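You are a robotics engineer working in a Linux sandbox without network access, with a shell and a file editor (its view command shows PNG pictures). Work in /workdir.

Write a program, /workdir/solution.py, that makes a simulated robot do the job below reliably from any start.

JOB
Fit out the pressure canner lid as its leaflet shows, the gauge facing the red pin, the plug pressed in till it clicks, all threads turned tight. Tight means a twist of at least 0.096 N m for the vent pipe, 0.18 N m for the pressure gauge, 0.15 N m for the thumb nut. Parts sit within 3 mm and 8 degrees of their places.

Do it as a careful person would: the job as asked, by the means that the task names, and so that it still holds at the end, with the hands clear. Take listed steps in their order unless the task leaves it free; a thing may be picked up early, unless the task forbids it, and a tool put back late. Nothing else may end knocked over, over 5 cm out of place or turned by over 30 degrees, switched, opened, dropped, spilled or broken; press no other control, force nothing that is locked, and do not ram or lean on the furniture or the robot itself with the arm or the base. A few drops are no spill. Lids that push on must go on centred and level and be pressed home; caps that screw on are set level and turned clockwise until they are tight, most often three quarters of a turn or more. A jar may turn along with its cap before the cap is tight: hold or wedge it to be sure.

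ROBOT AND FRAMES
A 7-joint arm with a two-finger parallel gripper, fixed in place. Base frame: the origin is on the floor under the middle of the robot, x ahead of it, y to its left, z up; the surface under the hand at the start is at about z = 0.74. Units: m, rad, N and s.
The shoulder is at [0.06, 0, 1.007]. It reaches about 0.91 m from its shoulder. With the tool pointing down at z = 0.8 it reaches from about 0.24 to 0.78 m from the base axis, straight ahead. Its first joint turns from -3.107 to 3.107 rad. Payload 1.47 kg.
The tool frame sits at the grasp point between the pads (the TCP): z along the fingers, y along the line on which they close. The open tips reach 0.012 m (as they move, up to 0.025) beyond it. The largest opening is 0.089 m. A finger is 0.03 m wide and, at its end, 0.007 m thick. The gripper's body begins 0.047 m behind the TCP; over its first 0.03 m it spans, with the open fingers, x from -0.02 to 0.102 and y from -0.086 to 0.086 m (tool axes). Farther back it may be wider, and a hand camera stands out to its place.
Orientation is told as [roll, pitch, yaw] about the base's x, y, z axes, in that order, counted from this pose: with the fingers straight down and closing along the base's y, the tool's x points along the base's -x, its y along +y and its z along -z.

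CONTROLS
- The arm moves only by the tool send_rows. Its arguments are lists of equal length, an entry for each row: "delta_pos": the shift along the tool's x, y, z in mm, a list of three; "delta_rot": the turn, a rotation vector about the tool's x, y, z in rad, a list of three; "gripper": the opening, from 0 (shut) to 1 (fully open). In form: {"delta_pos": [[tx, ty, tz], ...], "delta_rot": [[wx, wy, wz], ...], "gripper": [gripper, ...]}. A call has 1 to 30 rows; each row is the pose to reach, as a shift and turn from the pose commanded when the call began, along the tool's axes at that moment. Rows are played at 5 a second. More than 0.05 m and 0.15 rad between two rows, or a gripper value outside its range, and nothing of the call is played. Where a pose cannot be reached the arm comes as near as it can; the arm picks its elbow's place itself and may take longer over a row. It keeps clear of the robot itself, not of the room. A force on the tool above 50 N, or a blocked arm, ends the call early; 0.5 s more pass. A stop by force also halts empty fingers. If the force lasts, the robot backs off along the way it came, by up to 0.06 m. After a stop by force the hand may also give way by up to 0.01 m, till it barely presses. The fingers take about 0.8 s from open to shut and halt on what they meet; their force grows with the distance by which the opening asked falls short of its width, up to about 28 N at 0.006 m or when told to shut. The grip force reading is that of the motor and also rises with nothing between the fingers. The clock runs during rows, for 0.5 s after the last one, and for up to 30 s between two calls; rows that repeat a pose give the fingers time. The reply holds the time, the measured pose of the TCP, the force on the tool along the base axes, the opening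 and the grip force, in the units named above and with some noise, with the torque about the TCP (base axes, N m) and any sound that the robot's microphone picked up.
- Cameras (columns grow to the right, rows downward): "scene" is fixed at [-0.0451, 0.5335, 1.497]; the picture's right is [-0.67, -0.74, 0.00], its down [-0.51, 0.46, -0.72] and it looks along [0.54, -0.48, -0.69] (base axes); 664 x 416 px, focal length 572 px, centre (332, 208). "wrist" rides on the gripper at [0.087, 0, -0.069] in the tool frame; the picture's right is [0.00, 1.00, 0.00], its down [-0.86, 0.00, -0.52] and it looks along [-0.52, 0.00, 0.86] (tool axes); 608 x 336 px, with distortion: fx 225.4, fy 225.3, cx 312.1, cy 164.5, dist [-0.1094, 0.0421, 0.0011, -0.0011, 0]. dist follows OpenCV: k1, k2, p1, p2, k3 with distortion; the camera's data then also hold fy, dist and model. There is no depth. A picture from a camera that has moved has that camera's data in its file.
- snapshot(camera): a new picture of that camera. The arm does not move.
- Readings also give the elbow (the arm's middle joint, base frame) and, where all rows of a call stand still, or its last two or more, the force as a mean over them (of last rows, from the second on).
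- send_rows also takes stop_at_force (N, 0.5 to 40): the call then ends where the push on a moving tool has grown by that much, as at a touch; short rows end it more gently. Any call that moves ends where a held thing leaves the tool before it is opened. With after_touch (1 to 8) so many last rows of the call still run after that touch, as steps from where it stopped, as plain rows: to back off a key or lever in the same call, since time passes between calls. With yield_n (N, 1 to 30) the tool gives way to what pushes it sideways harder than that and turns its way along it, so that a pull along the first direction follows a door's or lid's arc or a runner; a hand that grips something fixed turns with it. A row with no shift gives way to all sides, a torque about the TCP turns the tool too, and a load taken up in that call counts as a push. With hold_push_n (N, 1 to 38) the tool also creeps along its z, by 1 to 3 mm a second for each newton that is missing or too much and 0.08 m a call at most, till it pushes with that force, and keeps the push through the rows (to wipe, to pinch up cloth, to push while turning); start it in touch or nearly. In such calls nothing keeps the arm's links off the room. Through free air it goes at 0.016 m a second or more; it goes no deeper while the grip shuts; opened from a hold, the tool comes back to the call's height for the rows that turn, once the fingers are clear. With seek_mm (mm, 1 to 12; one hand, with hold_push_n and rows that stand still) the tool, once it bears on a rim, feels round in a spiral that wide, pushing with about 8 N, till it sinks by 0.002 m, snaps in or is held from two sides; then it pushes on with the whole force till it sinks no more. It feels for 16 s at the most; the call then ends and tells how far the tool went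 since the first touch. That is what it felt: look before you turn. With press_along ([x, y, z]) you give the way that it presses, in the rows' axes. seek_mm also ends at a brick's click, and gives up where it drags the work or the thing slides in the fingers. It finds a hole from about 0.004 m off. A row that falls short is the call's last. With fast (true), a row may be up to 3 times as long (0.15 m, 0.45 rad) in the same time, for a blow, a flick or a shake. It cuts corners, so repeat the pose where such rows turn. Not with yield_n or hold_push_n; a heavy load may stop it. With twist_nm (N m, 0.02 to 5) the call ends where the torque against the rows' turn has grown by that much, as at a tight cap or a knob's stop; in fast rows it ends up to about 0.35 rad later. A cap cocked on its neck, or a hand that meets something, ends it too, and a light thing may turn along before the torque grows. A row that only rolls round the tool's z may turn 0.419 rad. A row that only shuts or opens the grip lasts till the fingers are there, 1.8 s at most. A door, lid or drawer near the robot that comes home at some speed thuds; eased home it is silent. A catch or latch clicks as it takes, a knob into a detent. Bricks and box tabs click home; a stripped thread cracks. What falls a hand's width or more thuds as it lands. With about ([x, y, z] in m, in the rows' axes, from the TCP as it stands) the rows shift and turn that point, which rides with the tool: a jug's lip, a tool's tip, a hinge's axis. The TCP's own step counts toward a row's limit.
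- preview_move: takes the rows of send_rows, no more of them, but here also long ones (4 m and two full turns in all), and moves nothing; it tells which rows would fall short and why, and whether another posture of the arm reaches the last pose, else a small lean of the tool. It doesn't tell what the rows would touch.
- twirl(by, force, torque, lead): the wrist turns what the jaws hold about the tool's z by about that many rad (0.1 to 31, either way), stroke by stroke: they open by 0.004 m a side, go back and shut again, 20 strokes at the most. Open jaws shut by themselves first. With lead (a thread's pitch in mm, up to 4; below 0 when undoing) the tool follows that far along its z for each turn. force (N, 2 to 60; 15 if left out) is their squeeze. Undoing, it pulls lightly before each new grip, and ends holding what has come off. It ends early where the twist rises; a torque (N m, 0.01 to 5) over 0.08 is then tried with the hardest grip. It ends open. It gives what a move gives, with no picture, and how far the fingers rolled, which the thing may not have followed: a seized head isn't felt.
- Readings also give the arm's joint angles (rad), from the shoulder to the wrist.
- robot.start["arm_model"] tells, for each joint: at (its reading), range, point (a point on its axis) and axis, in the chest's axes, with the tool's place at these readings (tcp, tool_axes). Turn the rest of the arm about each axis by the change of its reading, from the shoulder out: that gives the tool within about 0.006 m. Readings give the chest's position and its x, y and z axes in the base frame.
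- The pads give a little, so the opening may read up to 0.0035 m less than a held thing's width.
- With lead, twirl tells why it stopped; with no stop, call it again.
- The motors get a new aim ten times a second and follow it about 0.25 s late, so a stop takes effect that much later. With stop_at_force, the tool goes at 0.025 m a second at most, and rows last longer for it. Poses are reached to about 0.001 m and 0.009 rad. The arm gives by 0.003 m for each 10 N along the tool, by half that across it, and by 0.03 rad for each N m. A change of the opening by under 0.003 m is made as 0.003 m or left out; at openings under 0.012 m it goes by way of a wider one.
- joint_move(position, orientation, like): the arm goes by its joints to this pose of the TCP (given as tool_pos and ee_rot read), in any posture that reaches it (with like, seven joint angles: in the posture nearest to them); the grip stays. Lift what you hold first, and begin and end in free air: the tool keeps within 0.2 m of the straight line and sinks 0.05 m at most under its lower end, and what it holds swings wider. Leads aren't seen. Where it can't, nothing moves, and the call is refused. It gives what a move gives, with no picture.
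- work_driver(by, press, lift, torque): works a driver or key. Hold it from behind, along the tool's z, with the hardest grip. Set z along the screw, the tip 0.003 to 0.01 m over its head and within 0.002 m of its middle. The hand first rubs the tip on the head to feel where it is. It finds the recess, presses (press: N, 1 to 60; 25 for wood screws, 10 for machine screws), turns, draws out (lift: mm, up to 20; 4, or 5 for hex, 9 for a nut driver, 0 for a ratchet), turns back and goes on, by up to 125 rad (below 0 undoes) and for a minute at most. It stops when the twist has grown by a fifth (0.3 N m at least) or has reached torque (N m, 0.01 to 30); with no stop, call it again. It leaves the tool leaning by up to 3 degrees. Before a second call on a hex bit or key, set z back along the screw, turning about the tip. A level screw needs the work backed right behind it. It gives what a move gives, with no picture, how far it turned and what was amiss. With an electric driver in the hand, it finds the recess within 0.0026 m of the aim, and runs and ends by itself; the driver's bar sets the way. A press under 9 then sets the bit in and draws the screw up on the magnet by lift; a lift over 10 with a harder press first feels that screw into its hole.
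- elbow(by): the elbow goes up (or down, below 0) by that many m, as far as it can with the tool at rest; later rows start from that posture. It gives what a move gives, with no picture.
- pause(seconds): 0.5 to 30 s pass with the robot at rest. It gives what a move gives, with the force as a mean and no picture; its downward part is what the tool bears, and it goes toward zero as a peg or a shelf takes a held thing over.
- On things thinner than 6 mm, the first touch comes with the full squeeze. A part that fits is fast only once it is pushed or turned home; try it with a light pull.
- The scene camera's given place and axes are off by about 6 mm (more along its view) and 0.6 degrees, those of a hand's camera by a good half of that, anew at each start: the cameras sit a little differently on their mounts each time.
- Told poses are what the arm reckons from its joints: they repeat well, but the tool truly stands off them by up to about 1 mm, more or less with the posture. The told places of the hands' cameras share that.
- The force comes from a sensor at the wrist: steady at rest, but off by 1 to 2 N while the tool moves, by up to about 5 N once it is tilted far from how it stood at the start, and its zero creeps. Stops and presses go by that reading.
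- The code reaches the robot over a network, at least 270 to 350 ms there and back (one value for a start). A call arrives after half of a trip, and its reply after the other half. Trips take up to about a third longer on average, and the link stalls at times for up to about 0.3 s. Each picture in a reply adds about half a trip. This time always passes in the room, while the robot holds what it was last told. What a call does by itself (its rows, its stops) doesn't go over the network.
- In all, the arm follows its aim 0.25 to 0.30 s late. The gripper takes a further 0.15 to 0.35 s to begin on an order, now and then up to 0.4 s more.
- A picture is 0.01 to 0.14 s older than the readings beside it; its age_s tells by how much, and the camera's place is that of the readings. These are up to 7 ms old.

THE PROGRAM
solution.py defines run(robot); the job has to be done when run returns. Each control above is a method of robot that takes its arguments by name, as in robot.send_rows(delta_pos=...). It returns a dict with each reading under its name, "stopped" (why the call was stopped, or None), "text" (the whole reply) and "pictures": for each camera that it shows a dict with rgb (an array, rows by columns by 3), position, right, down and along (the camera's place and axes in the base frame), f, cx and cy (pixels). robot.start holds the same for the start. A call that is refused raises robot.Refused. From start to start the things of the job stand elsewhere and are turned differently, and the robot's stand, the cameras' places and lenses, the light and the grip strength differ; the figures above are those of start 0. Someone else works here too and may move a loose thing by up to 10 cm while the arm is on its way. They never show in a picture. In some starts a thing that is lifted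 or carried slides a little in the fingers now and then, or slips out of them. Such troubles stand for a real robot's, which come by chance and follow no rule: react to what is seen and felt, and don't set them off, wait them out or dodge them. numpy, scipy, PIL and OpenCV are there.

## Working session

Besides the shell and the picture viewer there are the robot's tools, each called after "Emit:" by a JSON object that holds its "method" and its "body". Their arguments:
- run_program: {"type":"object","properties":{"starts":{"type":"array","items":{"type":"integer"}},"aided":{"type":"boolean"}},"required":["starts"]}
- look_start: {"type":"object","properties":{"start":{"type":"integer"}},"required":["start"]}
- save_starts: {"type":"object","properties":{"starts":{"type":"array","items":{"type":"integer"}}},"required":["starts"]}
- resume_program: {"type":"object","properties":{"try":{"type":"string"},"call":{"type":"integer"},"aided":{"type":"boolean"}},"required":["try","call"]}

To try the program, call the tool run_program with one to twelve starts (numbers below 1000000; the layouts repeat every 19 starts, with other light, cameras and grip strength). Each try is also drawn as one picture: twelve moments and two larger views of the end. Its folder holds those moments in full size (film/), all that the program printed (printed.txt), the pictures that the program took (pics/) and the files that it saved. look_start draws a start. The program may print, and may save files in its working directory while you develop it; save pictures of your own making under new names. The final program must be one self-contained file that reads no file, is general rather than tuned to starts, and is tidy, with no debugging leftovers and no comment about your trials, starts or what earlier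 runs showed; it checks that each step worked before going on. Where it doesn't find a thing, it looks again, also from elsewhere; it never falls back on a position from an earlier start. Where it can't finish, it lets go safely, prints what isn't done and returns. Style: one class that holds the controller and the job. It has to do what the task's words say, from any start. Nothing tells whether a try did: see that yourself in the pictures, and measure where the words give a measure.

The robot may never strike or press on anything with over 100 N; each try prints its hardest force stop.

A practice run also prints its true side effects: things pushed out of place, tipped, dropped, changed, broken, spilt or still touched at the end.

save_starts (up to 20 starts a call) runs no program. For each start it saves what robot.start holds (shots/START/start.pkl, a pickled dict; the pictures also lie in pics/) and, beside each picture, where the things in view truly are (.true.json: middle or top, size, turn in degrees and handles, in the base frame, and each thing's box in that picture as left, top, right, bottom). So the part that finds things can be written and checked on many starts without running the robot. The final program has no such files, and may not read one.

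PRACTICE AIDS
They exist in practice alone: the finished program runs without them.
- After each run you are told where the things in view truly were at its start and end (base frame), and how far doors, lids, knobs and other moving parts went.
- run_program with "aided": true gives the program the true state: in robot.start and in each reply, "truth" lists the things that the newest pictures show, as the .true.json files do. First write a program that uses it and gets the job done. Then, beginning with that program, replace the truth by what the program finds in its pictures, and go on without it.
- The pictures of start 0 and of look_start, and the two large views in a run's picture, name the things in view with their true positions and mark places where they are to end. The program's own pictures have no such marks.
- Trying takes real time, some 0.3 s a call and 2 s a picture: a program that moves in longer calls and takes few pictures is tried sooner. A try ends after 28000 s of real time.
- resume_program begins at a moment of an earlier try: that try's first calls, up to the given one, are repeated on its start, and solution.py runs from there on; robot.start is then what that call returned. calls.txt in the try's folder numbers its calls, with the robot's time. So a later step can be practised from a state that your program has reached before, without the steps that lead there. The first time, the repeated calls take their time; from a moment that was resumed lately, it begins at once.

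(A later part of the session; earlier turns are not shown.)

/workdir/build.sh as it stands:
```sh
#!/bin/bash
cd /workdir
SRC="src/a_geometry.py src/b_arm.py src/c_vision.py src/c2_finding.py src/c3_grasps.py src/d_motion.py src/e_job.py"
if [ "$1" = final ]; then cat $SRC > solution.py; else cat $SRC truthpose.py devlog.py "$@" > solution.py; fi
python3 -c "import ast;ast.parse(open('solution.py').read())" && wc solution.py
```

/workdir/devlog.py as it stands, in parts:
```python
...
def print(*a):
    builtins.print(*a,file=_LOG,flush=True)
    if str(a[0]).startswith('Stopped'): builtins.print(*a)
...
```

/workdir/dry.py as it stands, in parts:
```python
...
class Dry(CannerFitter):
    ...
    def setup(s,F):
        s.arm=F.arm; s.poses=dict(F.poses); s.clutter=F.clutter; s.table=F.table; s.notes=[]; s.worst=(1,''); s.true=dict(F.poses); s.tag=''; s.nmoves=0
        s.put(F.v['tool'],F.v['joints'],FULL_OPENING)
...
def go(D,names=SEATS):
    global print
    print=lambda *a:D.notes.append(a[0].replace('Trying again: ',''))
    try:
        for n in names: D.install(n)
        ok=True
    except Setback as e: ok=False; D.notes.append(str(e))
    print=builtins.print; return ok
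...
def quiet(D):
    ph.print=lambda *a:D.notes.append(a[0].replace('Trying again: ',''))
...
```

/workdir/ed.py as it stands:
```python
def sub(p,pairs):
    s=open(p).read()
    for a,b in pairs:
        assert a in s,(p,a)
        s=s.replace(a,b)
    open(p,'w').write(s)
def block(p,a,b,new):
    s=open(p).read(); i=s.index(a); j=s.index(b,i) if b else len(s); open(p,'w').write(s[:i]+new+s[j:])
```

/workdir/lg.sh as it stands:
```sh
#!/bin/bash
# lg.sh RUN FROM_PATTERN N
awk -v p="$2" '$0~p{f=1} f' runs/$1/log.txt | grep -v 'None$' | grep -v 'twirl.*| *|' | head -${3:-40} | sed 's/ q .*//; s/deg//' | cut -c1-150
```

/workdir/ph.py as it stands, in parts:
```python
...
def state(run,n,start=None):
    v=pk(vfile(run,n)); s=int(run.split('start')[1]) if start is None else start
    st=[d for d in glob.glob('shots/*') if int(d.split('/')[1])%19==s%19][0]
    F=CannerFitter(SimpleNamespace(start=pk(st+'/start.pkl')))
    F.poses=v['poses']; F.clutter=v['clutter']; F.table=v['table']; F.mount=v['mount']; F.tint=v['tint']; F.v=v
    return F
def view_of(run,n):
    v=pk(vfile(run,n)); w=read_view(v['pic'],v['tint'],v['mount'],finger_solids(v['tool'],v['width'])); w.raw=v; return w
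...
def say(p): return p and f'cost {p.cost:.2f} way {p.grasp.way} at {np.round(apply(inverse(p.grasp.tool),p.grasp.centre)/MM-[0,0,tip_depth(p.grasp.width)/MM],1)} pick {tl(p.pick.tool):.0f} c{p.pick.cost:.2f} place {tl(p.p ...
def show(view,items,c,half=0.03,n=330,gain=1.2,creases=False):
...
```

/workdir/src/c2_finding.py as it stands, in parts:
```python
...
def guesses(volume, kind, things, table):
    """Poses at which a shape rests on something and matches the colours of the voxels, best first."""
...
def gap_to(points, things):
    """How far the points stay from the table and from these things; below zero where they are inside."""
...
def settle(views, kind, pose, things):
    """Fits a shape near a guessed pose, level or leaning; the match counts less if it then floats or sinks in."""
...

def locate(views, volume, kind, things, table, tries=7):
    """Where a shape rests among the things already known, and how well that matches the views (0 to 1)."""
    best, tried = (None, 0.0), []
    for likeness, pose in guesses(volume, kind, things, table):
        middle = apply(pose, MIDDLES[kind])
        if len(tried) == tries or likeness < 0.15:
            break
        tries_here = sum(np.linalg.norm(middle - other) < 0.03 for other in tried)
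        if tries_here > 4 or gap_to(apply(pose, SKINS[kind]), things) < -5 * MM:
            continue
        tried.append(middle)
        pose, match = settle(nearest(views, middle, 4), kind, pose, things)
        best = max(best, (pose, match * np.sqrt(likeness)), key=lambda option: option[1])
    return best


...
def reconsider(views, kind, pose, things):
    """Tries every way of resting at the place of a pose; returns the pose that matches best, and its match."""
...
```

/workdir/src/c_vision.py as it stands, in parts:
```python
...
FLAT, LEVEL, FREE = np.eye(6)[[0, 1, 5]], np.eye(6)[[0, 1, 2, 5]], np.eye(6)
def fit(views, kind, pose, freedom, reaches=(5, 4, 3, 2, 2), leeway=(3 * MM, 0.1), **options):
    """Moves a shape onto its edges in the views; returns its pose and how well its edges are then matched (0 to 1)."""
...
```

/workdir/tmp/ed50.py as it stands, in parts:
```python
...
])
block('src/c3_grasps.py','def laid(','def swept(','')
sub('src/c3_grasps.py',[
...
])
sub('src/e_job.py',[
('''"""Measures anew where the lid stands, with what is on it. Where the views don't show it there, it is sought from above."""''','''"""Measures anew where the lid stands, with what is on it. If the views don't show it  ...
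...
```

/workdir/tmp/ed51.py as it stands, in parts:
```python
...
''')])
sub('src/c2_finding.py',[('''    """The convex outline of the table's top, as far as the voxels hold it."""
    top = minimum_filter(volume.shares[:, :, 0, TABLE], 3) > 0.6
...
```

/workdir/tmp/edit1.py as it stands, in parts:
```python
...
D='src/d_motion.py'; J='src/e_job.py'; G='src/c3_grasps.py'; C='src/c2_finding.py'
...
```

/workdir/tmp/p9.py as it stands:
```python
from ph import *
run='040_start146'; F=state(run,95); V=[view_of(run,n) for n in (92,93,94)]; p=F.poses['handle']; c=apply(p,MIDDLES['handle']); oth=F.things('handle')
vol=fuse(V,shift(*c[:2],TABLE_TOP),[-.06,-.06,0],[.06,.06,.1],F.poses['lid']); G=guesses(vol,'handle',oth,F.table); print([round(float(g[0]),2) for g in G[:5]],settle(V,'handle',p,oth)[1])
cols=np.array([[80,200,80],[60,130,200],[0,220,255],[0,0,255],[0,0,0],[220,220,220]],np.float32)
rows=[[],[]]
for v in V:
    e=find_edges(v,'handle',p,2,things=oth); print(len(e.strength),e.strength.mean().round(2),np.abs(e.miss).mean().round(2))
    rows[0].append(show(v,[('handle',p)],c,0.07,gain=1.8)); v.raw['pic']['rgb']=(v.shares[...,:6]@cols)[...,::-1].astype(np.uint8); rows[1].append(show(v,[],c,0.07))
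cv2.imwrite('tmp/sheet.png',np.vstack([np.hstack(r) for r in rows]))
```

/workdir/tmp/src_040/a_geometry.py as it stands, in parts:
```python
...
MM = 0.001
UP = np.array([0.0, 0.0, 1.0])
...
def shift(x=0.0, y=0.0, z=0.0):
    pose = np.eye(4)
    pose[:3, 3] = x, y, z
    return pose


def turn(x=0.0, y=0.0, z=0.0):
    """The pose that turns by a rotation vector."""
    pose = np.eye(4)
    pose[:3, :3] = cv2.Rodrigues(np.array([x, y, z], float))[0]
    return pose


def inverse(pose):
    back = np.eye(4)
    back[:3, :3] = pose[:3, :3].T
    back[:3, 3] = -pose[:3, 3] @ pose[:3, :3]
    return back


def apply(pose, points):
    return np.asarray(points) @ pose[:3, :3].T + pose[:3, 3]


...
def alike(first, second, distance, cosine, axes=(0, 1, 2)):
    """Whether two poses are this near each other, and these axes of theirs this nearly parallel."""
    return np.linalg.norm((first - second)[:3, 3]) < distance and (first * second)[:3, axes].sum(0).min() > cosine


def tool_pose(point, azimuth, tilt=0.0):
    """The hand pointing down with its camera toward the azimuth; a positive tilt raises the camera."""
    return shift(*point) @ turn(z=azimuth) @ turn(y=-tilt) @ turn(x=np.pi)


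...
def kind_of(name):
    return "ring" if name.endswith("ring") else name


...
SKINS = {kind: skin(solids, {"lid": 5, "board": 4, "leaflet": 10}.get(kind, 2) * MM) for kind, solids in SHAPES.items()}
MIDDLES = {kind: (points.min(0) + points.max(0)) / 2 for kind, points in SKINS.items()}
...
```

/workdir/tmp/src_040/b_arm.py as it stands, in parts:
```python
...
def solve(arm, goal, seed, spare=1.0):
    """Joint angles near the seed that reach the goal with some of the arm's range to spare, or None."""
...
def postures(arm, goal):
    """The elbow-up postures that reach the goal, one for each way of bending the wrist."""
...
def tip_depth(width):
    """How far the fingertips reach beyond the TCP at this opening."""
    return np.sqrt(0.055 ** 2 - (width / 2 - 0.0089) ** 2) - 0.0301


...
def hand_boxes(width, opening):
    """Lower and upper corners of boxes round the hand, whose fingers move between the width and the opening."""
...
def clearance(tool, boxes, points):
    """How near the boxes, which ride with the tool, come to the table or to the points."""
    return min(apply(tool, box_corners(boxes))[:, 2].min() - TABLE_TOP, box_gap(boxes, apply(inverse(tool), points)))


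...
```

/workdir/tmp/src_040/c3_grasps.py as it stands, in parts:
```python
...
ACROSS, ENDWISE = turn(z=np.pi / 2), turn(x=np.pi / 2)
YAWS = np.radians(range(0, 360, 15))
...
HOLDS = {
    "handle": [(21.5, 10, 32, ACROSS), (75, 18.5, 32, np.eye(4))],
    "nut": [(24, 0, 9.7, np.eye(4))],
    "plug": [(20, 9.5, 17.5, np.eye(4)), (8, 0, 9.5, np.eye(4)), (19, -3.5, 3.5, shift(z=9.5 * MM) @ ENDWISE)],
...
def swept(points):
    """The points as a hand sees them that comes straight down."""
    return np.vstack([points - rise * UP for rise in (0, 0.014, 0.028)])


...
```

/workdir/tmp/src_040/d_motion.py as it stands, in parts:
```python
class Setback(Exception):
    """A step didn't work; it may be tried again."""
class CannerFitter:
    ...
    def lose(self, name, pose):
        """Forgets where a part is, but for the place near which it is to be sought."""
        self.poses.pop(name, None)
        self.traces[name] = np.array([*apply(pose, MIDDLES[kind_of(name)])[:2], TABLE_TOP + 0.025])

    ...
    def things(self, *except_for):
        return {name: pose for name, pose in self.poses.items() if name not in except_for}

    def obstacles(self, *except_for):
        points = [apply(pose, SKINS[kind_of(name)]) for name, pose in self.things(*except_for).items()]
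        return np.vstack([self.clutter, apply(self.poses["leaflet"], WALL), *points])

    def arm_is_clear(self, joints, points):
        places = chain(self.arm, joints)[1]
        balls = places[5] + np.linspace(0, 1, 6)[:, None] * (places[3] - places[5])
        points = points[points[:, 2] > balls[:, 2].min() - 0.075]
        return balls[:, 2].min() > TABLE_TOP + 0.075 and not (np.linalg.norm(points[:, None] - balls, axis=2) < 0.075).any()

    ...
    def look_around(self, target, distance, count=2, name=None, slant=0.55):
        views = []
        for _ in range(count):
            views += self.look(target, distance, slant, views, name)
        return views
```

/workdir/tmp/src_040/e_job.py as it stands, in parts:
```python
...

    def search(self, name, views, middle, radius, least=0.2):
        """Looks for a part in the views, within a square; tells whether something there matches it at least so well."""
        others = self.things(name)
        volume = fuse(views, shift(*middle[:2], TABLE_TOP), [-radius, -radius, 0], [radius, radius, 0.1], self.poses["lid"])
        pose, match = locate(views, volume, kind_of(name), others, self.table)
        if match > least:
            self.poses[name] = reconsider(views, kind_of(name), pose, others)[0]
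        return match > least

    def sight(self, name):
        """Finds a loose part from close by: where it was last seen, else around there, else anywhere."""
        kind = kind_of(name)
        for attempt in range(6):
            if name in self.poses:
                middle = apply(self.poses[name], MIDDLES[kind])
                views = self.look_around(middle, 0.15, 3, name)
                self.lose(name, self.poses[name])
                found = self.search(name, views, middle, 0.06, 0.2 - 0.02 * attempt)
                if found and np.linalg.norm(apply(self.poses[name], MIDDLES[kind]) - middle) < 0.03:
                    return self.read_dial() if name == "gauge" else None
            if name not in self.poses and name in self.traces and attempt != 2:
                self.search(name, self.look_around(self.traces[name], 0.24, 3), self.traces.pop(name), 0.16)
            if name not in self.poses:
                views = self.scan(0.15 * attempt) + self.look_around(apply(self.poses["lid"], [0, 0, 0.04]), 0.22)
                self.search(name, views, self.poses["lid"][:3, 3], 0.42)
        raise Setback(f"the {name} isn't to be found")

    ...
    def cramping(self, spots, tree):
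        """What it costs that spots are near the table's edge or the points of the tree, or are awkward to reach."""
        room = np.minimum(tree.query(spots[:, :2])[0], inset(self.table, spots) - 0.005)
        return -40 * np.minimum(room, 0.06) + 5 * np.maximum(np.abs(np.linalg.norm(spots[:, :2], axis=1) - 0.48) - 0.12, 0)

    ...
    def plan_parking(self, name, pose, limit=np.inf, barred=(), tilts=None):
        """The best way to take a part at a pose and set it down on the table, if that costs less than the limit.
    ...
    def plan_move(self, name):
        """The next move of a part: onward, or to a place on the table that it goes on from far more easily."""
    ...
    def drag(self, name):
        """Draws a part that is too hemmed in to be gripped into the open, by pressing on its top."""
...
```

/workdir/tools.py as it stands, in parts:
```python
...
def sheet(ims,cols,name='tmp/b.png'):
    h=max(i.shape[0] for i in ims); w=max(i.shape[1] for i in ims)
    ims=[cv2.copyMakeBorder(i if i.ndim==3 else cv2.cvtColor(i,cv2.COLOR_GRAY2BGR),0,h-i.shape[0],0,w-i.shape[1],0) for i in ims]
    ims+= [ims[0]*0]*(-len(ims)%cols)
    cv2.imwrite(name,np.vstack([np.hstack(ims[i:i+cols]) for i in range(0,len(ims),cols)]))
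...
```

```bash
cd /workdir && sed -i "s/F=state(run,95); V=\[view_of(run,n) for n in (92,93,94)\]; p=F.poses\['handle'\]/F=state(run,92); V=[view_of(run,n) for n in (92,93,94)]; p=F.poses['handle']/" tmp/p9.py && OMP_NUM_THREADS=1 PYTHONPATH=$PYTHONPATH:. python3 tmp/p9.py; grep -h "handle" runs/0[23]*_start1{08,27}/log.txt | head -20; for d in runs/03[0-4]_start* runs/040*; do echo $d $(grep -h -m1 "plan handle" $d/log.txt | cut -c1-110) $(grep -c "slipped" $d/log.txt); done
```

```text
[0.56, 0.44, 0.44, 0.43, 0.41] 0.2587642195775786
172 0.34 0.61
169 0.27 0.58
173 0.34 0.39
[45 t=82 p15] search handle 0.06 3 match 0.39 at 160.7 284.0 16.9 tilt 0 err -0.4 -0.4 0.9 0deg
[45 t=82 p15] plan handle 0>0 1.3s cost 3.75 way (0, 30) at -12.0 0.0 -2.0 pick 30 c1.63 place 30 c0.23 q 1.3 0.5 0.0 1.8 -0.5 1.1 2.3
[53 t=101 p16] picked handle width 22.1 match 0.64
[57 t=107 p17] hold handle match 0.27 shift 0.0 -0.1 0.0 rot -0.1 -0.0 0.1 at 0.3 0.4 101.6 tilt 0 err -0.8 -0.1 0.6 0deg
[70 t=132 p19] inspect handle 0.3 best 0.33 at -0.2 0.4 50.3 tilt 0 err -0.1 0.5 0.5 0deg yaw -179.8
[45 t=84 p15] search handle 0.06 3 match 0.37 at 160.6 284.2 16.2 tilt 0 err 1.0 -0.8 0.2 0deg
[45 t=84 p15] plan handle 0>0 1.5s cost 4.06 way (0, 30) at -12.0 0.0 -2.0 pick 30 c1.93 place 30 c0.23 q 1.3 0.5 0.0 1.8 -0.5 1.1 2.3
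[53 t=103 p16] picked handle width 22.0 match 0.62
[57 t=108 p17] hold handle shift 0.0 0.0 -0.0 at 0.3 -0.4 101.5 tilt 1 err -0.3 -0.5 0.5 0deg
[74 t=143 p19] inspect handle 2 0.6 best 0.32 at 0.3 -0.5 50.6 tilt 0 err 0.6 -0.7 0.8 0deg
[74 t=143 p19] DONE handle at 0.3 -0.5 50.6 tilt 0 err 0.6 -0.7 0.8 0deg yaw 180.0 
runs/030_start119 [45 t=83 p15] plan handle 3>0 0.7s cost 0.36 way (1, 0) at 0.0 0.0 -6.0 pick -3 c0.10 place 0 c0.03 q 0.9 0.3 0
runs/030_start120 [46 t=90 p15] plan handle 0>0 1.2s cost 0.33 way (1, 0) at 0.0 0.0 -6.0 pick 0 c0.18 place 0 c0.03 q 0.1 0.1 - 0
runs/030_start121 [45 t=83 p15] plan handle 3>0 0.6s cost 0.70 way (1, 10) at 0.0 0.0 -6.0 pick 13 c0.11 place 10 c0.06 q 1.0 0. 1
runs/030_start122 [45 t=79 p15] plan handle 0>0 0.7s cost 0.20 way (1, 0) at 0.0 0.0 -6.0 pick 0 c0.08 place 0 c0.03 q 0.8 0.4 0 0
runs/030_start123 [46 t=88 p15] plan handle 0>0 0.9s cost 0.72 way (1, 10) at 0.0 0.0 -6.0 pick 10 c0.23 place 10 c0.06 q 1.0 0. 0
runs/030_start124 [45 t=85 p15] plan handle 0>0 0.6s cost 0.16 way (1, 0) at 0.0 0.0 -6.0 pick 0 c0.00 place 0 c0.03 q 0.7 0.3 - 2
runs/031_start125 [45 t=79 p15] plan handle 0>0 0.2s cost 0.11 way (1, 0) at 0.0 0.0 -6.0 pick 0 c0.02 place 0 c0.03 q 0.8 0.4 0 1
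runs/031_start126 [45 t=86 p15] plan handle 0>0 0.5s cost 0.19 way (1, 0) at 0.0 0.0 -6.0 pick 0 c0.00 place 0 c0.03 q 1.0 0.5 0 0
runs/031_start127 [45 t=84 p15] plan handle 0>0 1.5s cost 4.06 way (0, 30) at -12.0 0.0 -2.0 pick 30 c1.93 place 30 c0.23 q 1.3 0
runs/031_start128 [45 t=78 p15] plan handle 0>0 0.5s cost 0.10 way (1, 0) at 0.0 0.0 -6.0 pick 0 c0.00 place 0 c0.03 q 0.8 0.4 0 0
runs/031_start129 [45 t=87 p15] plan handle 0>0 0.3s cost 0.16 way (1, 0) at 0.0 0.0 -6.0 pick 0 c0.00 place 0 c0.03 q 0.0 0.1 - 2
runs/031_start130 [48 t=88 p15] plan handle 0>0 0.8s cost 0.27 way (1, 0) at 0.0 0.0 -6.0 pick 0 c0.16 place 0 c0.03 q 0.8 0.3 0 1
runs/032_start131 [48 t=104 p15] plan handle 0>0 1.2s cost 0.40 way (1, 0) at 0.0 0.0 -6.0 pick 0 c0.13 place 0 c0.03 q -0.1 0.1 0
runs/032_start132 [45 t=86 p15] plan handle 0>0 1.1s cost 0.30 way (1, 0) at 0.0 0.0 -6.0 pick 0 c0.16 place 0 c0.03 q 0.0 0.1 - 0
runs/032_start133 [45 t=90 p15] plan handle 0>0 0.6s cost 0.14 way (1, 0) at 0.0 0.0 -6.0 pick 0 c0.00 place 0 c0.03 q 0.0 0.1 0 0
runs/032_start134 [45 t=83 p15] plan handle 0>0 0.5s cost 0.26 way (1, 0) at 0.0 0.0 -6.0 pick 0 c0.04 place 0 c0.03 q 0.8 0.6 - 2
runs/032_start135 [45 t=85 p15] plan handle 0>0 1.2s cost 0.63 way (0, 0) at 0.0 0.0 -6.0 pick 0 c0.25 place 0 c0.23 q 0.7 0.6 0 0
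runs/032_start136 [45 t=87 p15] plan handle 0>0 0.3s cost 0.11 way (1, 0) at 0.0 0.0 -6.0 pick 0 c0.04 place 0 c0.03 q 0.9 0.4 0 0
runs/032_start137 [45 t=79 p15] plan handle 0>0 0.9s cost 0.33 way (1, 0) at 0.0 0.0 -6.0 pick 0 c0.15 place 0 c0.03 q 0.0 0.1 - 2
runs/033_start136 0
runs/034_start138 [45 t=79 p15] plan handle 0>0 0.2s cost 0.26 way (1, 0) at 0.0 0.0 -6.0 pick 0 c0.06 place 0 c0.03 q 0.9 0.3 - 1
runs/034_start139 [57 t=107 p18] plan handle 0>0 0.4s cost 0.59 way (1, 0) at -4.0 0.0 -6.0 pick 0 c0.24 place 0 c0.01 q 0.1 0.1 0
runs/034_start140 [45 t=82 p15] plan handle 0>0 0.3s cost 0.67 way (0, 10) at -0.0 0.0 -6.0 pick 10 c0.00 place 10 c0.23 q 1.0 0 0
runs/034_start141 [45 t=73 p15] plan handle 0>0 0.3s cost 0.23 way (1, 0) at 0.0 0.0 -6.0 pick 0 c0.11 place 0 c0.03 q 0.8 0.4 - 0
runs/034_start142 [46 t=81 p15] plan handle 0>0 0.3s cost 0.73 way (1, 10) at 0.0 0.0 -6.0 pick 10 c0.23 place 10 c0.06 q 1.0 0. 0
runs/040_start143 [45 t=83 p15] plan handle 0>0 0.2s cost 0.16 way (1, 0) at 0.0 0.0 -6.0 pick 0 c0.00 place 0 c0.03 q 0.7 0.3 0 1
runs/040_start144 [45 t=81 p15] plan handle 0>0 0.2s cost 0.10 way (1, 0) at 0.0 0.0 -6.0 pick 0 c0.01 place 0 c0.03 q 0.8 0.4 0 0
runs/040_start145 [45 t=86 p15] plan handle 0>0 0.5s cost 0.19 way (1, 0) at 0.0 0.0 -6.0 pick 0 c0.00 place 0 c0.03 q 1.0 0.5 - 0
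runs/040_start146 [45 t=82 p15] plan handle 0>0 0.6s cost 4.04 way (0, 30) at -12.0 -0.0 -3.0 pick 30 c2.01 place 30 c0.23 q 1.3 1
runs/040_start147 [45 t=78 p15] plan handle 0>0 0.4s cost 0.10 way (1, 0) at 0.0 0.0 -6.0 pick 0 c0.00 place 0 c0.03 q 0.8 0.4 - 0
runs/040_start148 [45 t=86 p15] plan handle 0>0 0.2s cost 0.16 way (1, 0) at 0.0 0.0 -6.0 pick 0 c0.00 place 0 c0.03 q 0.0 0.1 0 1
```

View /workdir/tmp/sheet.png

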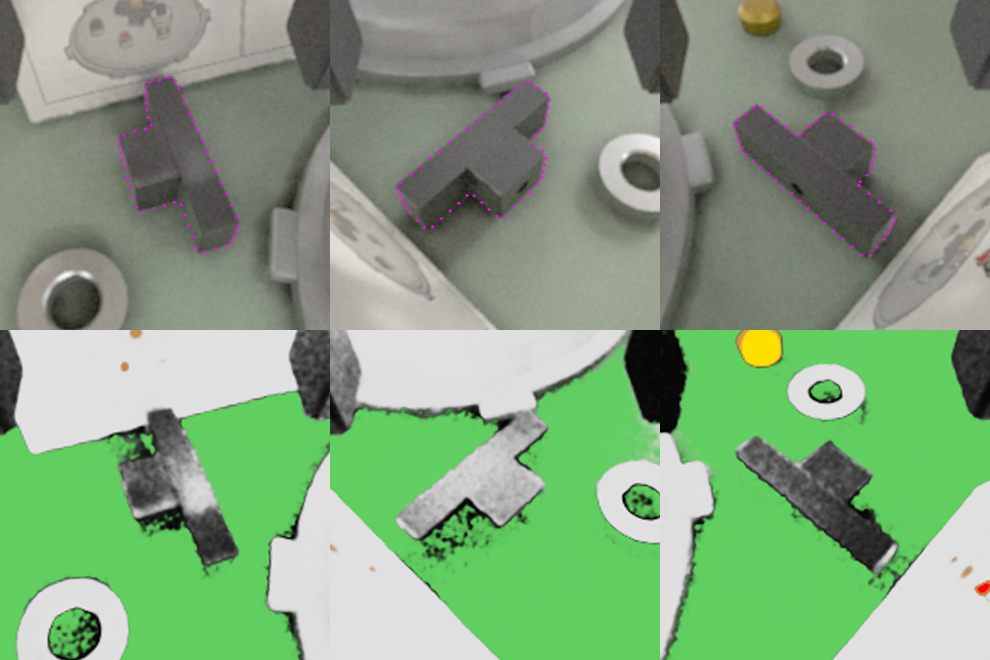

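```bash
cd /workdir && cat > tmp/p10.py <<'E'
from ph import *
run='040_start146'
for n0 in (39,52,68):
    F=state(run,n0); V=[view_of(run,n) for n in (n0,n0+1,n0+2)]; p=F.poses['handle']; c=apply(p,MIDDLES['handle']); oth=F.things('handle')
    tilt=lambda p:np.degrees(np.arccos(p[2,2])).round()
    q,m=settle(V,'handle',p,oth); print(n0,tilt(p),'settle',tilt(q),round(m,2), 'gap',gap_to(apply(q,SKINS['handle']),oth)/MM)
    q2,m2=fit(V,'handle',p,FREE,(8,6,5,4,3,2,2),things=oth); print(' free',tilt(q2),round(m2,2),'gap',gap_to(apply(q2,SKINS['handle']),oth)/MM)
    q3,m3=reconsider(V,'handle',p,oth); print(' recons',tilt(q3),round(m3,2))
cv2.imwrite('tmp/sheet.png',np.vstack([np.hstack([show(v,[('handle',x)],c,0.07,gain=1.8) for v in V]) for x in (q2,q3)]))
E
OMP_NUM_THREADS=1 PYTHONPATH=$PYTHONPATH:. python3 tmp/p10.py
```

```text
39 154.0 settle 154.0 0.31 gap 0.029775156589528784
 free 154.0 0.32 gap -0.003995685336535479
 recons 154.0 0.31
52 156.0 settle 156.0 0.29 gap -0.09212577010402588
 free 154.0 0.32 gap 0.13348398099916925
 recons 156.0 0.29
68 155.0 settle 155.0 0.32 gap -4.683753385137379e-14
 free 154.0 0.33 gap 0.29323936780163185
 recons 155.0 0.32
```

View /workdir/tmp/sheet.png

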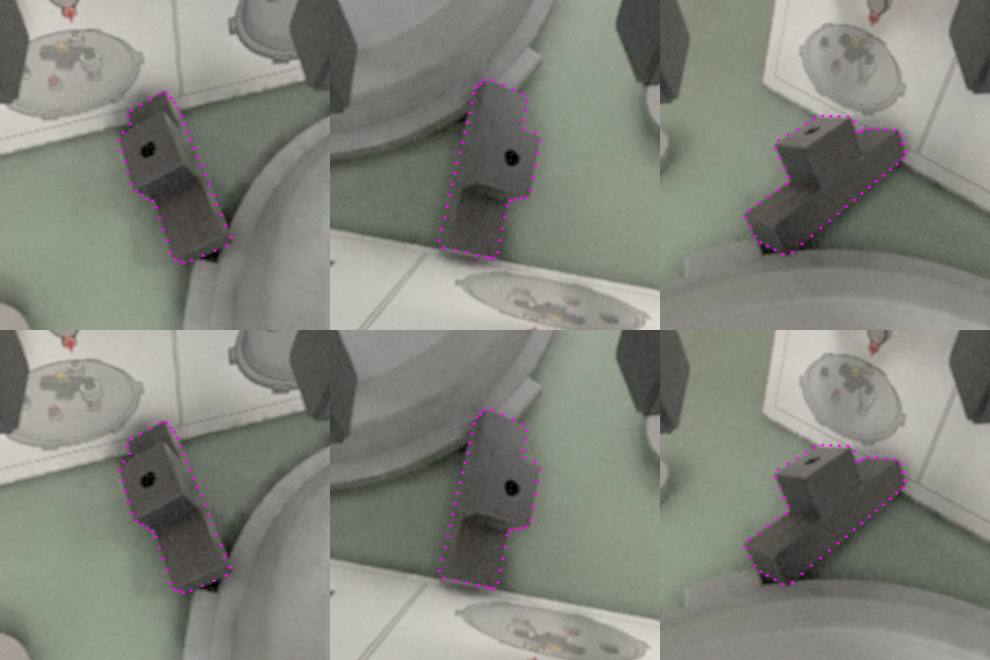

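```bash
cd /workdir && cat ed.py && cat > tmp/ed52.py <<'E'
from ed import *
sub('src/c2_finding.py',[('''def locate(views, volume, kind, things, table, tries=7):
    """Where a shape rests among the things already known, and how well that matches the views (0 to 1)."""
    best, tried = (None, 0.0), []
    for likeness, pose in guesses(volume, kind, things, table):
''','''def locate(views, volume, kind, things, table, last=None, tries=7):
    """Where a shape rests among the things already known, and how well that matches the views (0 to 1)."""
    best, tried, found = (None, 0.0), [], guesses(volume, kind, things, table)
    if last is not None:
        found[:0] = [(likeness, last) for likeness, pose in found
                     if np.linalg.norm(apply(pose, MIDDLES[kind]) - apply(last, MIDDLES[kind])) < 0.02][:1]
    for likeness, pose in found:
''')])
sub('src/e_job.py',[('''    def search(self, name, views, middle, radius, least=0.2):
        """Looks for a part in the views, within a square; tells whether something there matches it at least so well."""
        others = self.things(name)
''','''    def search(self, name, views, middle, radius, least=0.2):
        """Looks for a part in the views, within a square; tells whether something there matches it at least so well."""
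        others, last = self.things(name), self.poses.get(name)
'''),('''        pose, match = locate(views, volume, kind_of(name), others, self.table)
        if match > least:
            self.poses[name] = reconsider(views, kind_of(name), pose, others)[0]
''','''        pose, match = locate(views, volume, kind_of(name), others, self.table, last)
        if match > least:
            self.poses[name] = reconsider(views, kind_of(name), pose, others)[0]
        elif last is not None:
            self.lose(name, last)
'''),('''                views = self.look_around(middle, 0.15, 3, name)
                self.lose(name, self.poses[name])
                found = self.search(name, views, middle, 0.06, 0.2 - 0.02 * attempt)
''','''                found = self.search(name, self.look_around(middle, 0.15, 3, name), middle, 0.06, 0.2 - 0.02 * attempt)
''')])
sub('src/c3_grasps.py',[('''    "handle": [(21.5, 10, 32, ACROSS), (75, 18.5, 32, np.eye(4))],
''','''    "handle": [(21.5, 10, 32, ACROSS), (75, 18.5, 32, np.eye(4)), (32, -12, 12, shift(z=16 * MM) @ ENDWISE)],
''')])
E
PYTHONPATH=. python3 tmp/ed52.py && cat > tmp/p11.py <<'E'
from dry import *
run='040_start146'
F=state(run,39); V=[view_of(run,n) for n in (39,40,41)]; c=apply(F.poses['handle'],MIDDLES['handle'])
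import ph
old=ph.locate
def loc(*a,**k):
    r=old(*a,**k); print('locate',r[1]); return r
ph.locate=loc
print(F.search('handle',V,c,0.06))
for n in (39,83,92,98,101):
    F=state(run,n); D=Dry(F.robot); D.setup(F); t0=time.time()
    p=D.poses['handle']; print(n,apply(inverse(D.poses['lid']),apply(p,MIDDLES['handle']))/MM,np.degrees(np.arccos(p[2,2])).round(),say(D.plan_move('handle')),'%.0fs'%(time.time()-t0))
E
OMP_NUM_THREADS=1 PYTHONPATH=$PYTHONPATH:. python3 tmp/p11.py
```

```text
def sub(p,pairs):
    s=open(p).read()
    for a,b in pairs:
        assert a in s,(p,a)
        s=s.replace(a,b)
    open(p,'w').write(s)
def block(p,a,b,new):
    s=open(p).read(); i=s.index(a); j=s.index(b,i) if b else len(s); open(p,'w').write(s[:i]+new+s[j:])
locate 0.2158099051990532
True
39 [119.807 112.257  19.778] 154.0 None 1s
83 [120.153 121.634  11.009] 90.0 cost 2.15 way (2, 90) at [ 0.   0.  -4.5] pick -0 c0.17 place -0 c0.57 q [ 1.7  0.5 -0.   2.  -0.3  0.6  0.1] 10s
92 [112.584 149.431  11.072] 90.0 cost 2.07 way (2, 90) at [ 0.   0.  -4.5] pick -0 c0.09 place -0 c0.57 q [ 1.7  0.5 -0.   2.  -0.3  0.6  0.1] 10s
98 [115.758 150.853  11.347] 90.0 cost 2.03 way (2, 90) at [ 0.   0.  -4.5] pick -0 c0.05 place -0 c0.57 q [ 1.7  0.5 -0.   2.  -0.3  0.6  0.1] 10s
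101 [120.013 135.717  11.527] 90.0 cost 1.98 way (2, 90) at [ 0.   0.  -4.5] pick -0 c0.00 place -0 c0.57 q [ 1.7  0.5 -0.   2.  -0.3  0.6  0.1] 9s
```

```bash
cd /workdir && cat > tmp/ed53.py <<'E'
from ed import *
block('src/c3_grasps.py','PARKING = {','\n\n\ndef seat','''PARKING = {"handle": {0: 0, 15: 2, 100: 4, 180: 12}, "nut": {0: 0, 30: 2, 97: 4, 180: 12}, "plug": {55: 0, 100: 2, 180: 12},
           "pin": {0: 0, 100: 2, 180: 12}, "vent pipe": {90: 0}, "regulator": {0: 0, 25: 2, 104: 4, 180: 12},
           "ring": {0: 0}, "washer": {0: 0}, "gauge": {0: 0, 90: 4}}''')
block('src/e_job.py','    def plan_drag','    def drag','''    def drags(self, name):
        """Stances with the shut fingertips on top of a part, each with a clear shift: the best way into the open comes first."""
        own, others, points = apply(self.poses[name], SKINS[kind_of(name)]), self.things(name), self.obstacles(name)
        foot, top = np.array([*own.mean(0)[:2], own[:, 2].min()]), own[own[:, 2] > own[:, 2].max() - MM].mean(0)
        raised = cKDTree(points[points[:, 2] > foot[2] + 3 * MM, :2])
        moves = [length * turn(z=yaw)[:3, 0] for length in (0.015, 0.03, 0.045) for yaw in YAWS]
        moves = [move for move in moves if gap_to((foot + 1.2 * move - 3 * MM * UP)[None], others) < 0
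                 and all(gap_to(own + share * move + 2 * MM * UP, others) > -MM for share in (0.3, 0.6, 1))]
        tools = [tool_pose(top, azimuth, tilt) @ shift(aside, 0, -tip_depth(0))
                 for tilt, aside in FINGERTIP_LEANS for azimuth in YAWS]
        boxes, near = hand_boxes(0, 0), swept(points[np.linalg.norm(points - top, axis=1) < 0.3])
        stances = [SimpleNamespace(tool=tool, joints=joints) for tool in tools
                   if clearance(tool, boxes, near) > MM and not any(alike(failed, tool, 0.005, 0.97) for failed in self.failed)
                   for joints in postures(self.arm, tool) if self.arm_is_clear(joints, points)]

        def cost(move):
            visits = sum(np.linalg.norm((failed[:3, 3] - top - move)[:2]) < 0.02 for failed in self.failed)
            return self.cramping((foot + move)[None], raised)[0] + visits

        for move in sorted(moves, key=cost):
            for stance in stances:
                end = shift(*move) @ stance.tool
                if (min(clearance(tool, boxes, near) for tool in (end, (end + stance.tool) / 2)) > MM
                        and solve(self.arm, end, stance.joints, spare=0) is not None):
                    yield stance, move
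                    break

    def plan_drag(self, name):
        """The best drag after which a part can be gripped, or else the best of all."""
        drags = list(itertools.islice(self.drags(name), 12))
        if not drags:
            raise Setback(f"there is no way to take the {name}")
        return next((drag for drag in drags if self.plan_parking(name, shift(*drag[1]) @ self.poses[name])), drags[0])

''')
E
PYTHONPATH=. python3 tmp/ed53.py && cat tmp/p6.py && cat > tmp/p11.py <<'E'
from dry import *
run='040_start146'
for n in (39,83,101):
    F=state(run,n); D=Dry(F.robot); D.setup(F); t0=time.time(); quiet(D); D.picks=[]
    old=D.set_down
    def sd(st,old=old,D=D):
        old(st); p=D.poses['handle']; print('  set down at',apply(inverse(D.poses['lid']),apply(p,MIDDLES['handle']))/MM,np.degrees(np.arccos(p[2,2])).round())
    D.set_down=sd
    print(n,go(D,['handle']),D.notes,D.picks,'%.0fs'%(time.time()-t0))
E
OMP_NUM_THREADS=1 PYTHONPATH=$PYTHONPATH:. python3 tmp/p11.py
```

```text
from dry2 import *
for t,a in FINGERTIP_LEANS:
    T=tool_pose([0,0,0],0,t)@shift(a,0,-tip_depth(0)); c=apply(T,box_corners(hand_boxes(0,0)[[0,3]])); print(t,a,np.round(c[np.argsort(c[:,2])[:8:3]]/MM,1).tolist())
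for where,seeds in(('lid',(9,14,17,33,49,70,73,74)),('table',(2,32,146,151))):
  for seed in seeds:
    c=case(seed,where); D,name,text=c; t0=time.time(); log=[]
    od=D.plan_drag
    def pd(n):
        st,m=od(n); log.append((np.round(D.poses['lid'][:3,:3].T@m/MM)[:2].tolist(),round(np.degrees(np.arccos(min(1,-st.tool[2,2])))))); return st,m
    D.plan_drag=pd; ok=go(D,[name])
    print('ok  ' if ok else 'FAIL',text,'%.0fs'%(time.time()-t0),list(dict.fromkeys(D.notes))[:4],[float(c) for n,c in D.picks],log,flush=True)
  set down at [-165.    180.     10.75] 90.0
  set down at [-165.  195.   16.] 0.0
39 True [] [('handle', np.float64(4.4)), ('handle', np.float64(2.0)), ('handle', np.float64(0.2))] 25s
  set down at [-150.    255.     10.75] 90.0
  set down at [-165.    225.     10.75] 90.0
  set down at [-165.  210.   16.] 0.0
83 True [] [('handle', np.float64(2.1)), ('handle', np.float64(1.7)), ('handle', np.float64(2.3)), ('handle', np.float64(0.2))] 28s
  set down at [-150.    255.     10.75] 90.0
  set down at [-165.    225.     10.75] 90.0
  set down at [-165.  210.   16.] 0.0
101 True [] [('handle', np.float64(2.0)), ('handle', np.float64(1.7)), ('handle', np.float64(2.3)), ('handle', np.float64(0.2))] 29s
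```

```bash
cd /workdir && export OMP_NUM_THREADS=1 PYTHONPATH=$PYTHONPATH:. && (timeout 560 python3 tmp/p6.py > tmp/p6.out 2>&1 & timeout 560 python3 dry2.py table 200 260 > tmp/d2.out 2>&1; wait); tail -n +7 tmp/p6.out | cut -c1-220; grep -c '^ok' tmp/d2.out; grep -v '^ok' tmp/d2.out | cut -c1-200
```

```text
ok   9 127 lid washer at [-38.  19.] tilt 0 11s [] [6.8] [([-39.0, 22.0], 0)]
ok   14 121 lid washer at [-25.  36.] tilt 0 13s [] [6.7] [([22.0, 39.0], 0)]
ok   17 133 lid washer at [-51. -21.] tilt 0 11s [] [6.7] [([12.0, 43.0], 20)]
ok   33 135 lid vent pipe at [-25.  46.] tilt 107 16s [] [1.3, 2.2] [([-21.0, -21.0], 0)]
ok   49 119 lid pin at [-19.  22.] tilt 90 12s [] [6.9] [([-14.0, 4.0], 0)]
ok   70 131 lid pin at [ -8. -53.] tilt 70 8s [] [4.2] [([32.0, -32.0], 0)]
ok   73 134 lid vent pipe at [-8. 44.] tilt 63 8s [] [2.2] [([23.0, 39.0], 0)]
FAIL 74 122 lid washer at [ 4. 32.] tilt 0 7s ['there is no way to take the washer.', 'stuck'] [] []
ok   2 134 table plug at [  67. -163.] tilt 180 28s [] [5.2, 4.4] [([39.0, 22.0], 0)]
FAIL 32 135 table nut at [159. 281.] tilt 180 5s ['there is no way to take the nut.', 'stuck'] [] []
FAIL 146 135 table washer at [147. -80.] tilt 0 2s ['there is no way to take the washer.', 'stuck'] [] []
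ok   151 132 table vent pipe at [ -30. -250.] tilt 90 12s [] [2.3, 2.6] [([-14.0, -4.0], 0)]
60
```

```bash
cd /workdir && ./lg.sh 040_start143 'picked nut' 75 | cut -c1-170
```

```text
[94 t=174 p23] picked nut width 23.5 match 0.47
[97 t=178 p24] hold nut shift -0.0 -0.0 0.0 at 0.7 0.2 92.4 tilt 0
[102 t=190 p24]    lowered: part at -0.6 0.0 72.1 F 0.9 0.4 -2.6 aim 3: 0.22
[103 t=191 p24]    lowered: part at -0.2 -0.1 72.1 F -0.3 -0.4 0.1 
[107 t=199 p24]    engages False 3 F -0.4 -0.2 -0.1
[112 t=208 p24]    lowered: part at 1.8 -1.9 72.7 F -0.3 -1.0 0.8 aim 2: 0.04
[113 t=209 p24]    lowered: part at 1.9 -1.9 72.7 F -0.2 -0.9 0.7 
[117 t=216 p24]    engages False 3 F -0.5 -0.3 -0.2
[121 t=223 p24]    lowered: part at -0.9 2.6 73.4 F -0.6 -1.0 0.4 aim 1: 0.26
[122 t=225 p24]    lowered: part at -1.7 2.0 73.6 F -0.6 -0.7 0.8 
[126 t=232 p24]    engages False 3 F -0.6 -0.6 -0.4
[133 t=246 p24]    lowered: part at 2.1 0.7 73.8 F -0.6 -0.6 0.3 aim 4: 0.22
[134 t=248 p24]    lowered: part at 2.1 0.7 73.8 F -0.4 -0.5 0.5 
[138 t=255 p24]    engages False 3 F 0.0 -0.5 -0.4
[145 t=269 p24]    lowered: part at -2.0 -0.4 73.8 F 0.0 -0.6 0.3 aim 4: 0.08
[146 t=270 p24]    lowered: part at -1.9 -0.4 73.8 F 0.0 -0.6 0.5 
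[150 t=278 p24]    engages False 3 F -0.2 -0.7 -0.3
[158 t=294 p24]    lowered: part at 0.5 2.4 73.4 F -0.4 -0.7 0.4 aim 5: 0.41
[159 t=296 p24]    lowered: part at 0.6 2.5 73.4 F -0.5 -0.6 0.4 
[163 t=303 p24]    engages False 3 F -0.6 -0.4 0.0
[171 t=319 p24]    lowered: part at -1.1 -1.9 73.7 F -0.5 -0.7 0.3 aim 5: 0.64
[172 t=321 p24]    lowered: part at -0.9 -1.8 73.7 F -0.5 -0.4 0.5 
[176 t=328 p24]    engages False 3 F -0.3 -0.3 -0.1
[179 t=330 p25] hold nut shift -0.0 -0.0 -0.0 at -0.6 -2.1 92.8 tilt 0
[179 t=330 p25]    lid 1 match 0.64 -1.7 1.7 0.0 0.06
[183 t=339 p25]    lowered: part at -0.7 0.3 72.9 F -0.3 -0.5 0.4 aim 2: 0.15
[184 t=341 p25]    lowered: part at -0.8 0.4 72.9 F -0.5 -0.6 0.6 
[188 t=348 p25]    engages False 3 F -0.4 -0.6 -0.3
[194 t=360 p25]    lowered: part at 1.4 -1.4 73.4 F -0.2 -0.5 0.6 aim 3: 0.17
[195 t=362 p25]    lowered: part at 1.4 -1.4 73.4 F -0.2 -0.6 0.6 
[199 t=369 p25]    engages False 3 F -0.4 -0.4 -0.2
[206 t=383 p25]    lowered: part at -1.6 1.1 73.0 F -0.4 -0.9 1.1 aim 4: 0.26
[207 t=384 p25]    lowered: part at -1.3 1.2 73.0 F -0.4 -1.0 0.5 
[211 t=392 p25]    engages False 3 F -0.4 -0.4 -0.4
[215 t=398 p25]    lowered: part at 2.5 0.6 72.9 F -0.1 -0.6 0.4 aim 1: 0.17
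[216 t=400 p25]    lowered: part at 2.6 0.6 72.9 F 0.0 -0.6 0.5 
[220 t=407 p25]    engages False 3 F -0.3 -0.6 -0.3
[224 t=414 p25]    lowered: part at -2.0 -0.7 73.0 F -0.4 -0.3 0.7 aim 1: 0.08
[225 t=416 p25]    lowered: part at -1.8 -0.7 73.0 F -0.2 -0.4 0.7 
[229 t=423 p25]    engages False 3 F -0.1 -0.2 -0.3
[237 t=439 p25]    lowered: part at 0.5 2.2 72.7 F -0.6 -0.7 1.0 aim 5: 0.30
[238 t=441 p25]    lowered: part at 0.6 2.2 72.7 F -0.5 -0.8 0.9 
[242 t=448 p25]    engages False 3 F -0.4 -0.3 -0.4
[246 t=455 p25]    lowered: part at -0.7 -2.4 72.7 F -0.3 -0.8 0.6 aim 1: 0.27
[247 t=456 p25]    lowered: part at -0.4 -2.4 72.7 F -0.3 -0.8 0.7 
[251 t=464 p25]    engages False 3 F -0.4 -0.5 -0.2
Trying again: the nut doesn't go into its place.
[258 t=478 p25]    lowered: part at -150.3 -120.1 1.2 F -0.2 -0.5 0.6 
[270 t=496 p28] search nut 0.06 3 match 0.44 at -154.2 -122.9 7.0 tilt 0
[270 t=496 p28] plan nut 0>0 0.4s cost 1.71 way (0, 0) at 0.0 -0.0 -3.0 pick 0 c0.00 place 0 c0.25
[278 t=515 p29] picked nut width 23.5 match 0.53
[282 t=520 p30] hold nut shift -0.0 -0.0 -0.0 at -0.4 -0.2 92.2 tilt 1
[286 t=528 p30]    lowered: part at 0.4 -0.1 72.2 F -0.2 -0.5 0.4 aim 2: 0.27
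[287 t=530 p30]    lowered: part at 0.4 -0.1 72.2 F 0.0 -0.4 0.6 
[289 t=534 p30]    engages True 1 F 0.2 0.1 -2.4
   [306] t=720 twirl z 95.0 w 36.1 F -0.3 -0.2 -0.1 M [0.02, -0.05, 0.01] | the twist at the wrist rose to the torque asked for |  2.496
   [308] t=735 twirl z 94.9 w 36.4 F -0.7 -0.7 1.0 M [0.09, -0.1, 0.01] | the twist at the wrist rose to the torque asked for |  0.262
[316 t=747 p33]    lid 2 match 0.60 -0.3 0.6 0.2 -0.07
[316 t=747 p33] inspect nut 2 0.1 best 0.37 at 0.3 -0.1 72.7 tilt 0
[316 t=747 p33] DONE nut at 0.3 -0.1 72.7 tilt 0 yaw -35.8 
[325 t=762 p36] search plug 0.06 3 match 0.44 at -21.4 -247.5 9.7 tilt 0
[325 t=762 p36] plan plug 0>0 1.2s cost 2.64 way (0, 0) at 0.0 0.0 -3.0 pick 0 c0.23 place 0 c1.56
[333 t=781 p37] picked plug width 19.3 match 0.38
[337 t=788 p38] hold plug shift -0.0 -0.0 -0.0 at -38.2 67.1 69.4 tilt 0
[341 t=797 p38]    lowered: part at -37.5 65.9 44.0 F -0.5 -0.5 0.0 aim 2: 0.13
   [342] t=799 send_rows z 73.7 w 19.9 F -2.8 -3.6 9.6 M [-0.08, 0.01, 0.02] |  |  
   [343] t=802 send_rows z 73.5 w 19.9 F -4.1 -5.5 17.1 M [-0.14, 0.07, 0.03] |  |  
   [344] t=805 send_rows z 72.4 w 19.9 F -7.2 -7.0 25.1 M [-0.14, 0.08, 0.03] |  | snap 
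   [345] t=807 send_rows z 72.3 w 19.9 F 2.6 2.4 0.6 M [0.11, -0.09, 0.05] |  |  
[354 t=822 p40] inspect plug 2 -0.2 best 0.51 at -38.1 65.8 46.3 tilt 0
[354 t=822 p40] DONE plug at -38.1 65.8 46.3 tilt 0 yaw -29.9 
[363 t=838 p43] search pin 0.06 3 match 0.63 at 68.0 -253.2 11.3 tilt 0
[363 t=838 p43] plan pin 0>0 0.7s cost 0.57 way (0, 0) at 0.0 0.0 -6.0 pick 0 c0.21 place 0 c0.26
[371 t=857 p44] picked pin width 14.8 match 0.58
[375 t=862 p45] hold pin shift 0.0 -0.0 0.0 at -69.1 0.3 71.1 tilt 0
```

```bash
cd /workdir && sed -n '100,120p' runs/040_start143/calls.txt | cut -c1-300; grep -h -B3 "engages" runs/03[0-4]*/log.txt runs/040*/log.txt | grep engages | awk '{print $5,$6,$10}' | sort | uniq -c | sort -k2,3 | awk '{printf "%s:%s/%s/%s  ",$1,$2,$3,$4}'; echo; ./lg.sh 040_start143 'hold gauge' 30 | cut -c1-150
```

```text
100 185.4 s send_rows
101 187.8 s send_rows
102 189.7 s send_rows
103 191.4 s send_rows
104 193.7 s send_rows
105 195.3 s send_rows
106 197.0 s send_rows
107 198.7 s send_rows
108 199.8 s send_rows
109 200.8 s send_rows
110 203.3 s send_rows
111 205.8 s send_rows
112 207.5 s send_rows
113 209.1 s send_rows
114 211.4 s send_rows
115 213.1 s send_rows
116 214.7 s send_rows
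117 216.4 s send_rows
118 217.5 s send_rows
119 218.8 s send_rows
120 221.2 s send_rows
1:False/3/-0.6  1:False/3/-0.7  1:False/3/-1.0  1:False/3/-1.4  1:False/3/0.0  1:False/3/0.2  1:False/3/0.4  2:False/3/-0.1  2:False/3/-0.8  2:False/3/-1.1  3:False/3/-0.2  3:False/3/-0.5  5:False/3/-0.3  6:False/3/-0.4  1:True/1/-1.5  1:True/1/-1.6  1:True/1/-2.1  1:True/1/-2.2  1:True/1/-3.0  1:True/1/-3.4  1:True/1/-3.9  1:True/1/-4.7  1:True/1/-5.0  1:True/1/-5.3  1:True/1/-6.0  1:True/1/-6.1  1:True/1/-6.3  2:True/1/-2.3  2:True/1/-2.4  2:True/1/-2.6  2:True/1/-3.6  2:True/1/-4.1  2:True/1/-4.6  2:True/1/-4.9  2:True/1/-5.1  2:True/1/-5.5  2:True/1/-5.6  3:True/1/-2.5  3:True/1/-2.7  3:True/1/-2.8  3:True/1/-2.9  3:True/1/-3.1  3:True/1/-3.3  3:True/1/-4.0  3:True/1/-4.5  3:True/1/-4.8  4:True/1/-3.8  1:True/2/-5.2  1:True/2/-6.4  1:True/2/-6.9  1:True/2/-8.0  1:True/2/-8.5  1:True/2/-8.7  1:True/2/-9.7  2:True/2/-8.1  2:True/2/-8.2  
[686 t=1615 p98] hold gauge shift 0.0 -0.1 -0.0 at 66.3 1.5 103.2 tilt 0
[686 t=1615 p98]    lid 1 match 0.49 0.9 -0.1 0.0 0.32
[690 t=1624 p98]    lowered: part at 66.2 0.0 55.5 F -0.5 0.1 1.1 aim 2: 0.29
[691 t=1626 p98]    lowered: part at 66.3 0.1 55.5 F -0.5 -0.1 0.9 
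[695 t=1633 p98]    engages False 3 F -0.1 -0.3 -0.4
[701 t=1644 p98]    lowered: part at 67.7 -1.8 55.7 F -0.5 -0.5 0.6 aim 3: 0.30
[702 t=1646 p98]    lowered: part at 67.7 -1.8 55.7 F -0.4 -0.8 0.8 
[706 t=1653 p98]    engages False 3 F -0.2 -0.2 -0.7
[711 t=1662 p98]    lowered: part at 65.0 1.5 56.7 F -0.4 -0.7 0.7 aim 2: 0.24
[712 t=1664 p98]    lowered: part at 64.9 1.6 56.7 F -0.6 -0.7 0.9 
[716 t=1671 p98]    engages False 3 F -0.3 -0.6 -0.5
[724 t=1688 p98]    lowered: part at 67.4 0.2 55.0 F -0.3 -1.5 0.3 aim 5: 0.48
[725 t=1689 p98]    lowered: part at 67.6 0.2 55.0 F -0.5 -1.2 0.5 
[727 t=1693 p98]    engages True 1 F 0.3 0.1 -4.8
[733 t=1705 p99]    lid 1 match 0.62 1.2 -0.3 0.0 -0.79
   [774] t=1878 send_rows z 110.8 w 19.9 F -2.8 -2.8 0.2 M [-0.04, -0.02, -0.04] | stopped in row 26: the torque grew by the amount asked; the  |  
[780 t=1886 p99] draw_tight True 6 steps 4.6  M 0.58
[782 t=1890 p99] wound (25.132741228718345, 0.27) True yaw 178.2
[789 t=1900 p101]    lid 2 match 0.56 -0.2 0.7 0.3 0.03
   print 0.0247
[801 t=1926 p104]    lowered short by 3.9
[802 t=1927 p104] probe gauge -0.1
[802 t=1927 p104] DONE gauge at 66.0 -0.0 83.4 tilt 0 yaw 178.2 
```

```bash
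cd /workdir && ./build.sh && rm -rf tmp/src_041 && cp -r src tmp/src_041
```

```text
 1767 11413 97724 solution.py
```

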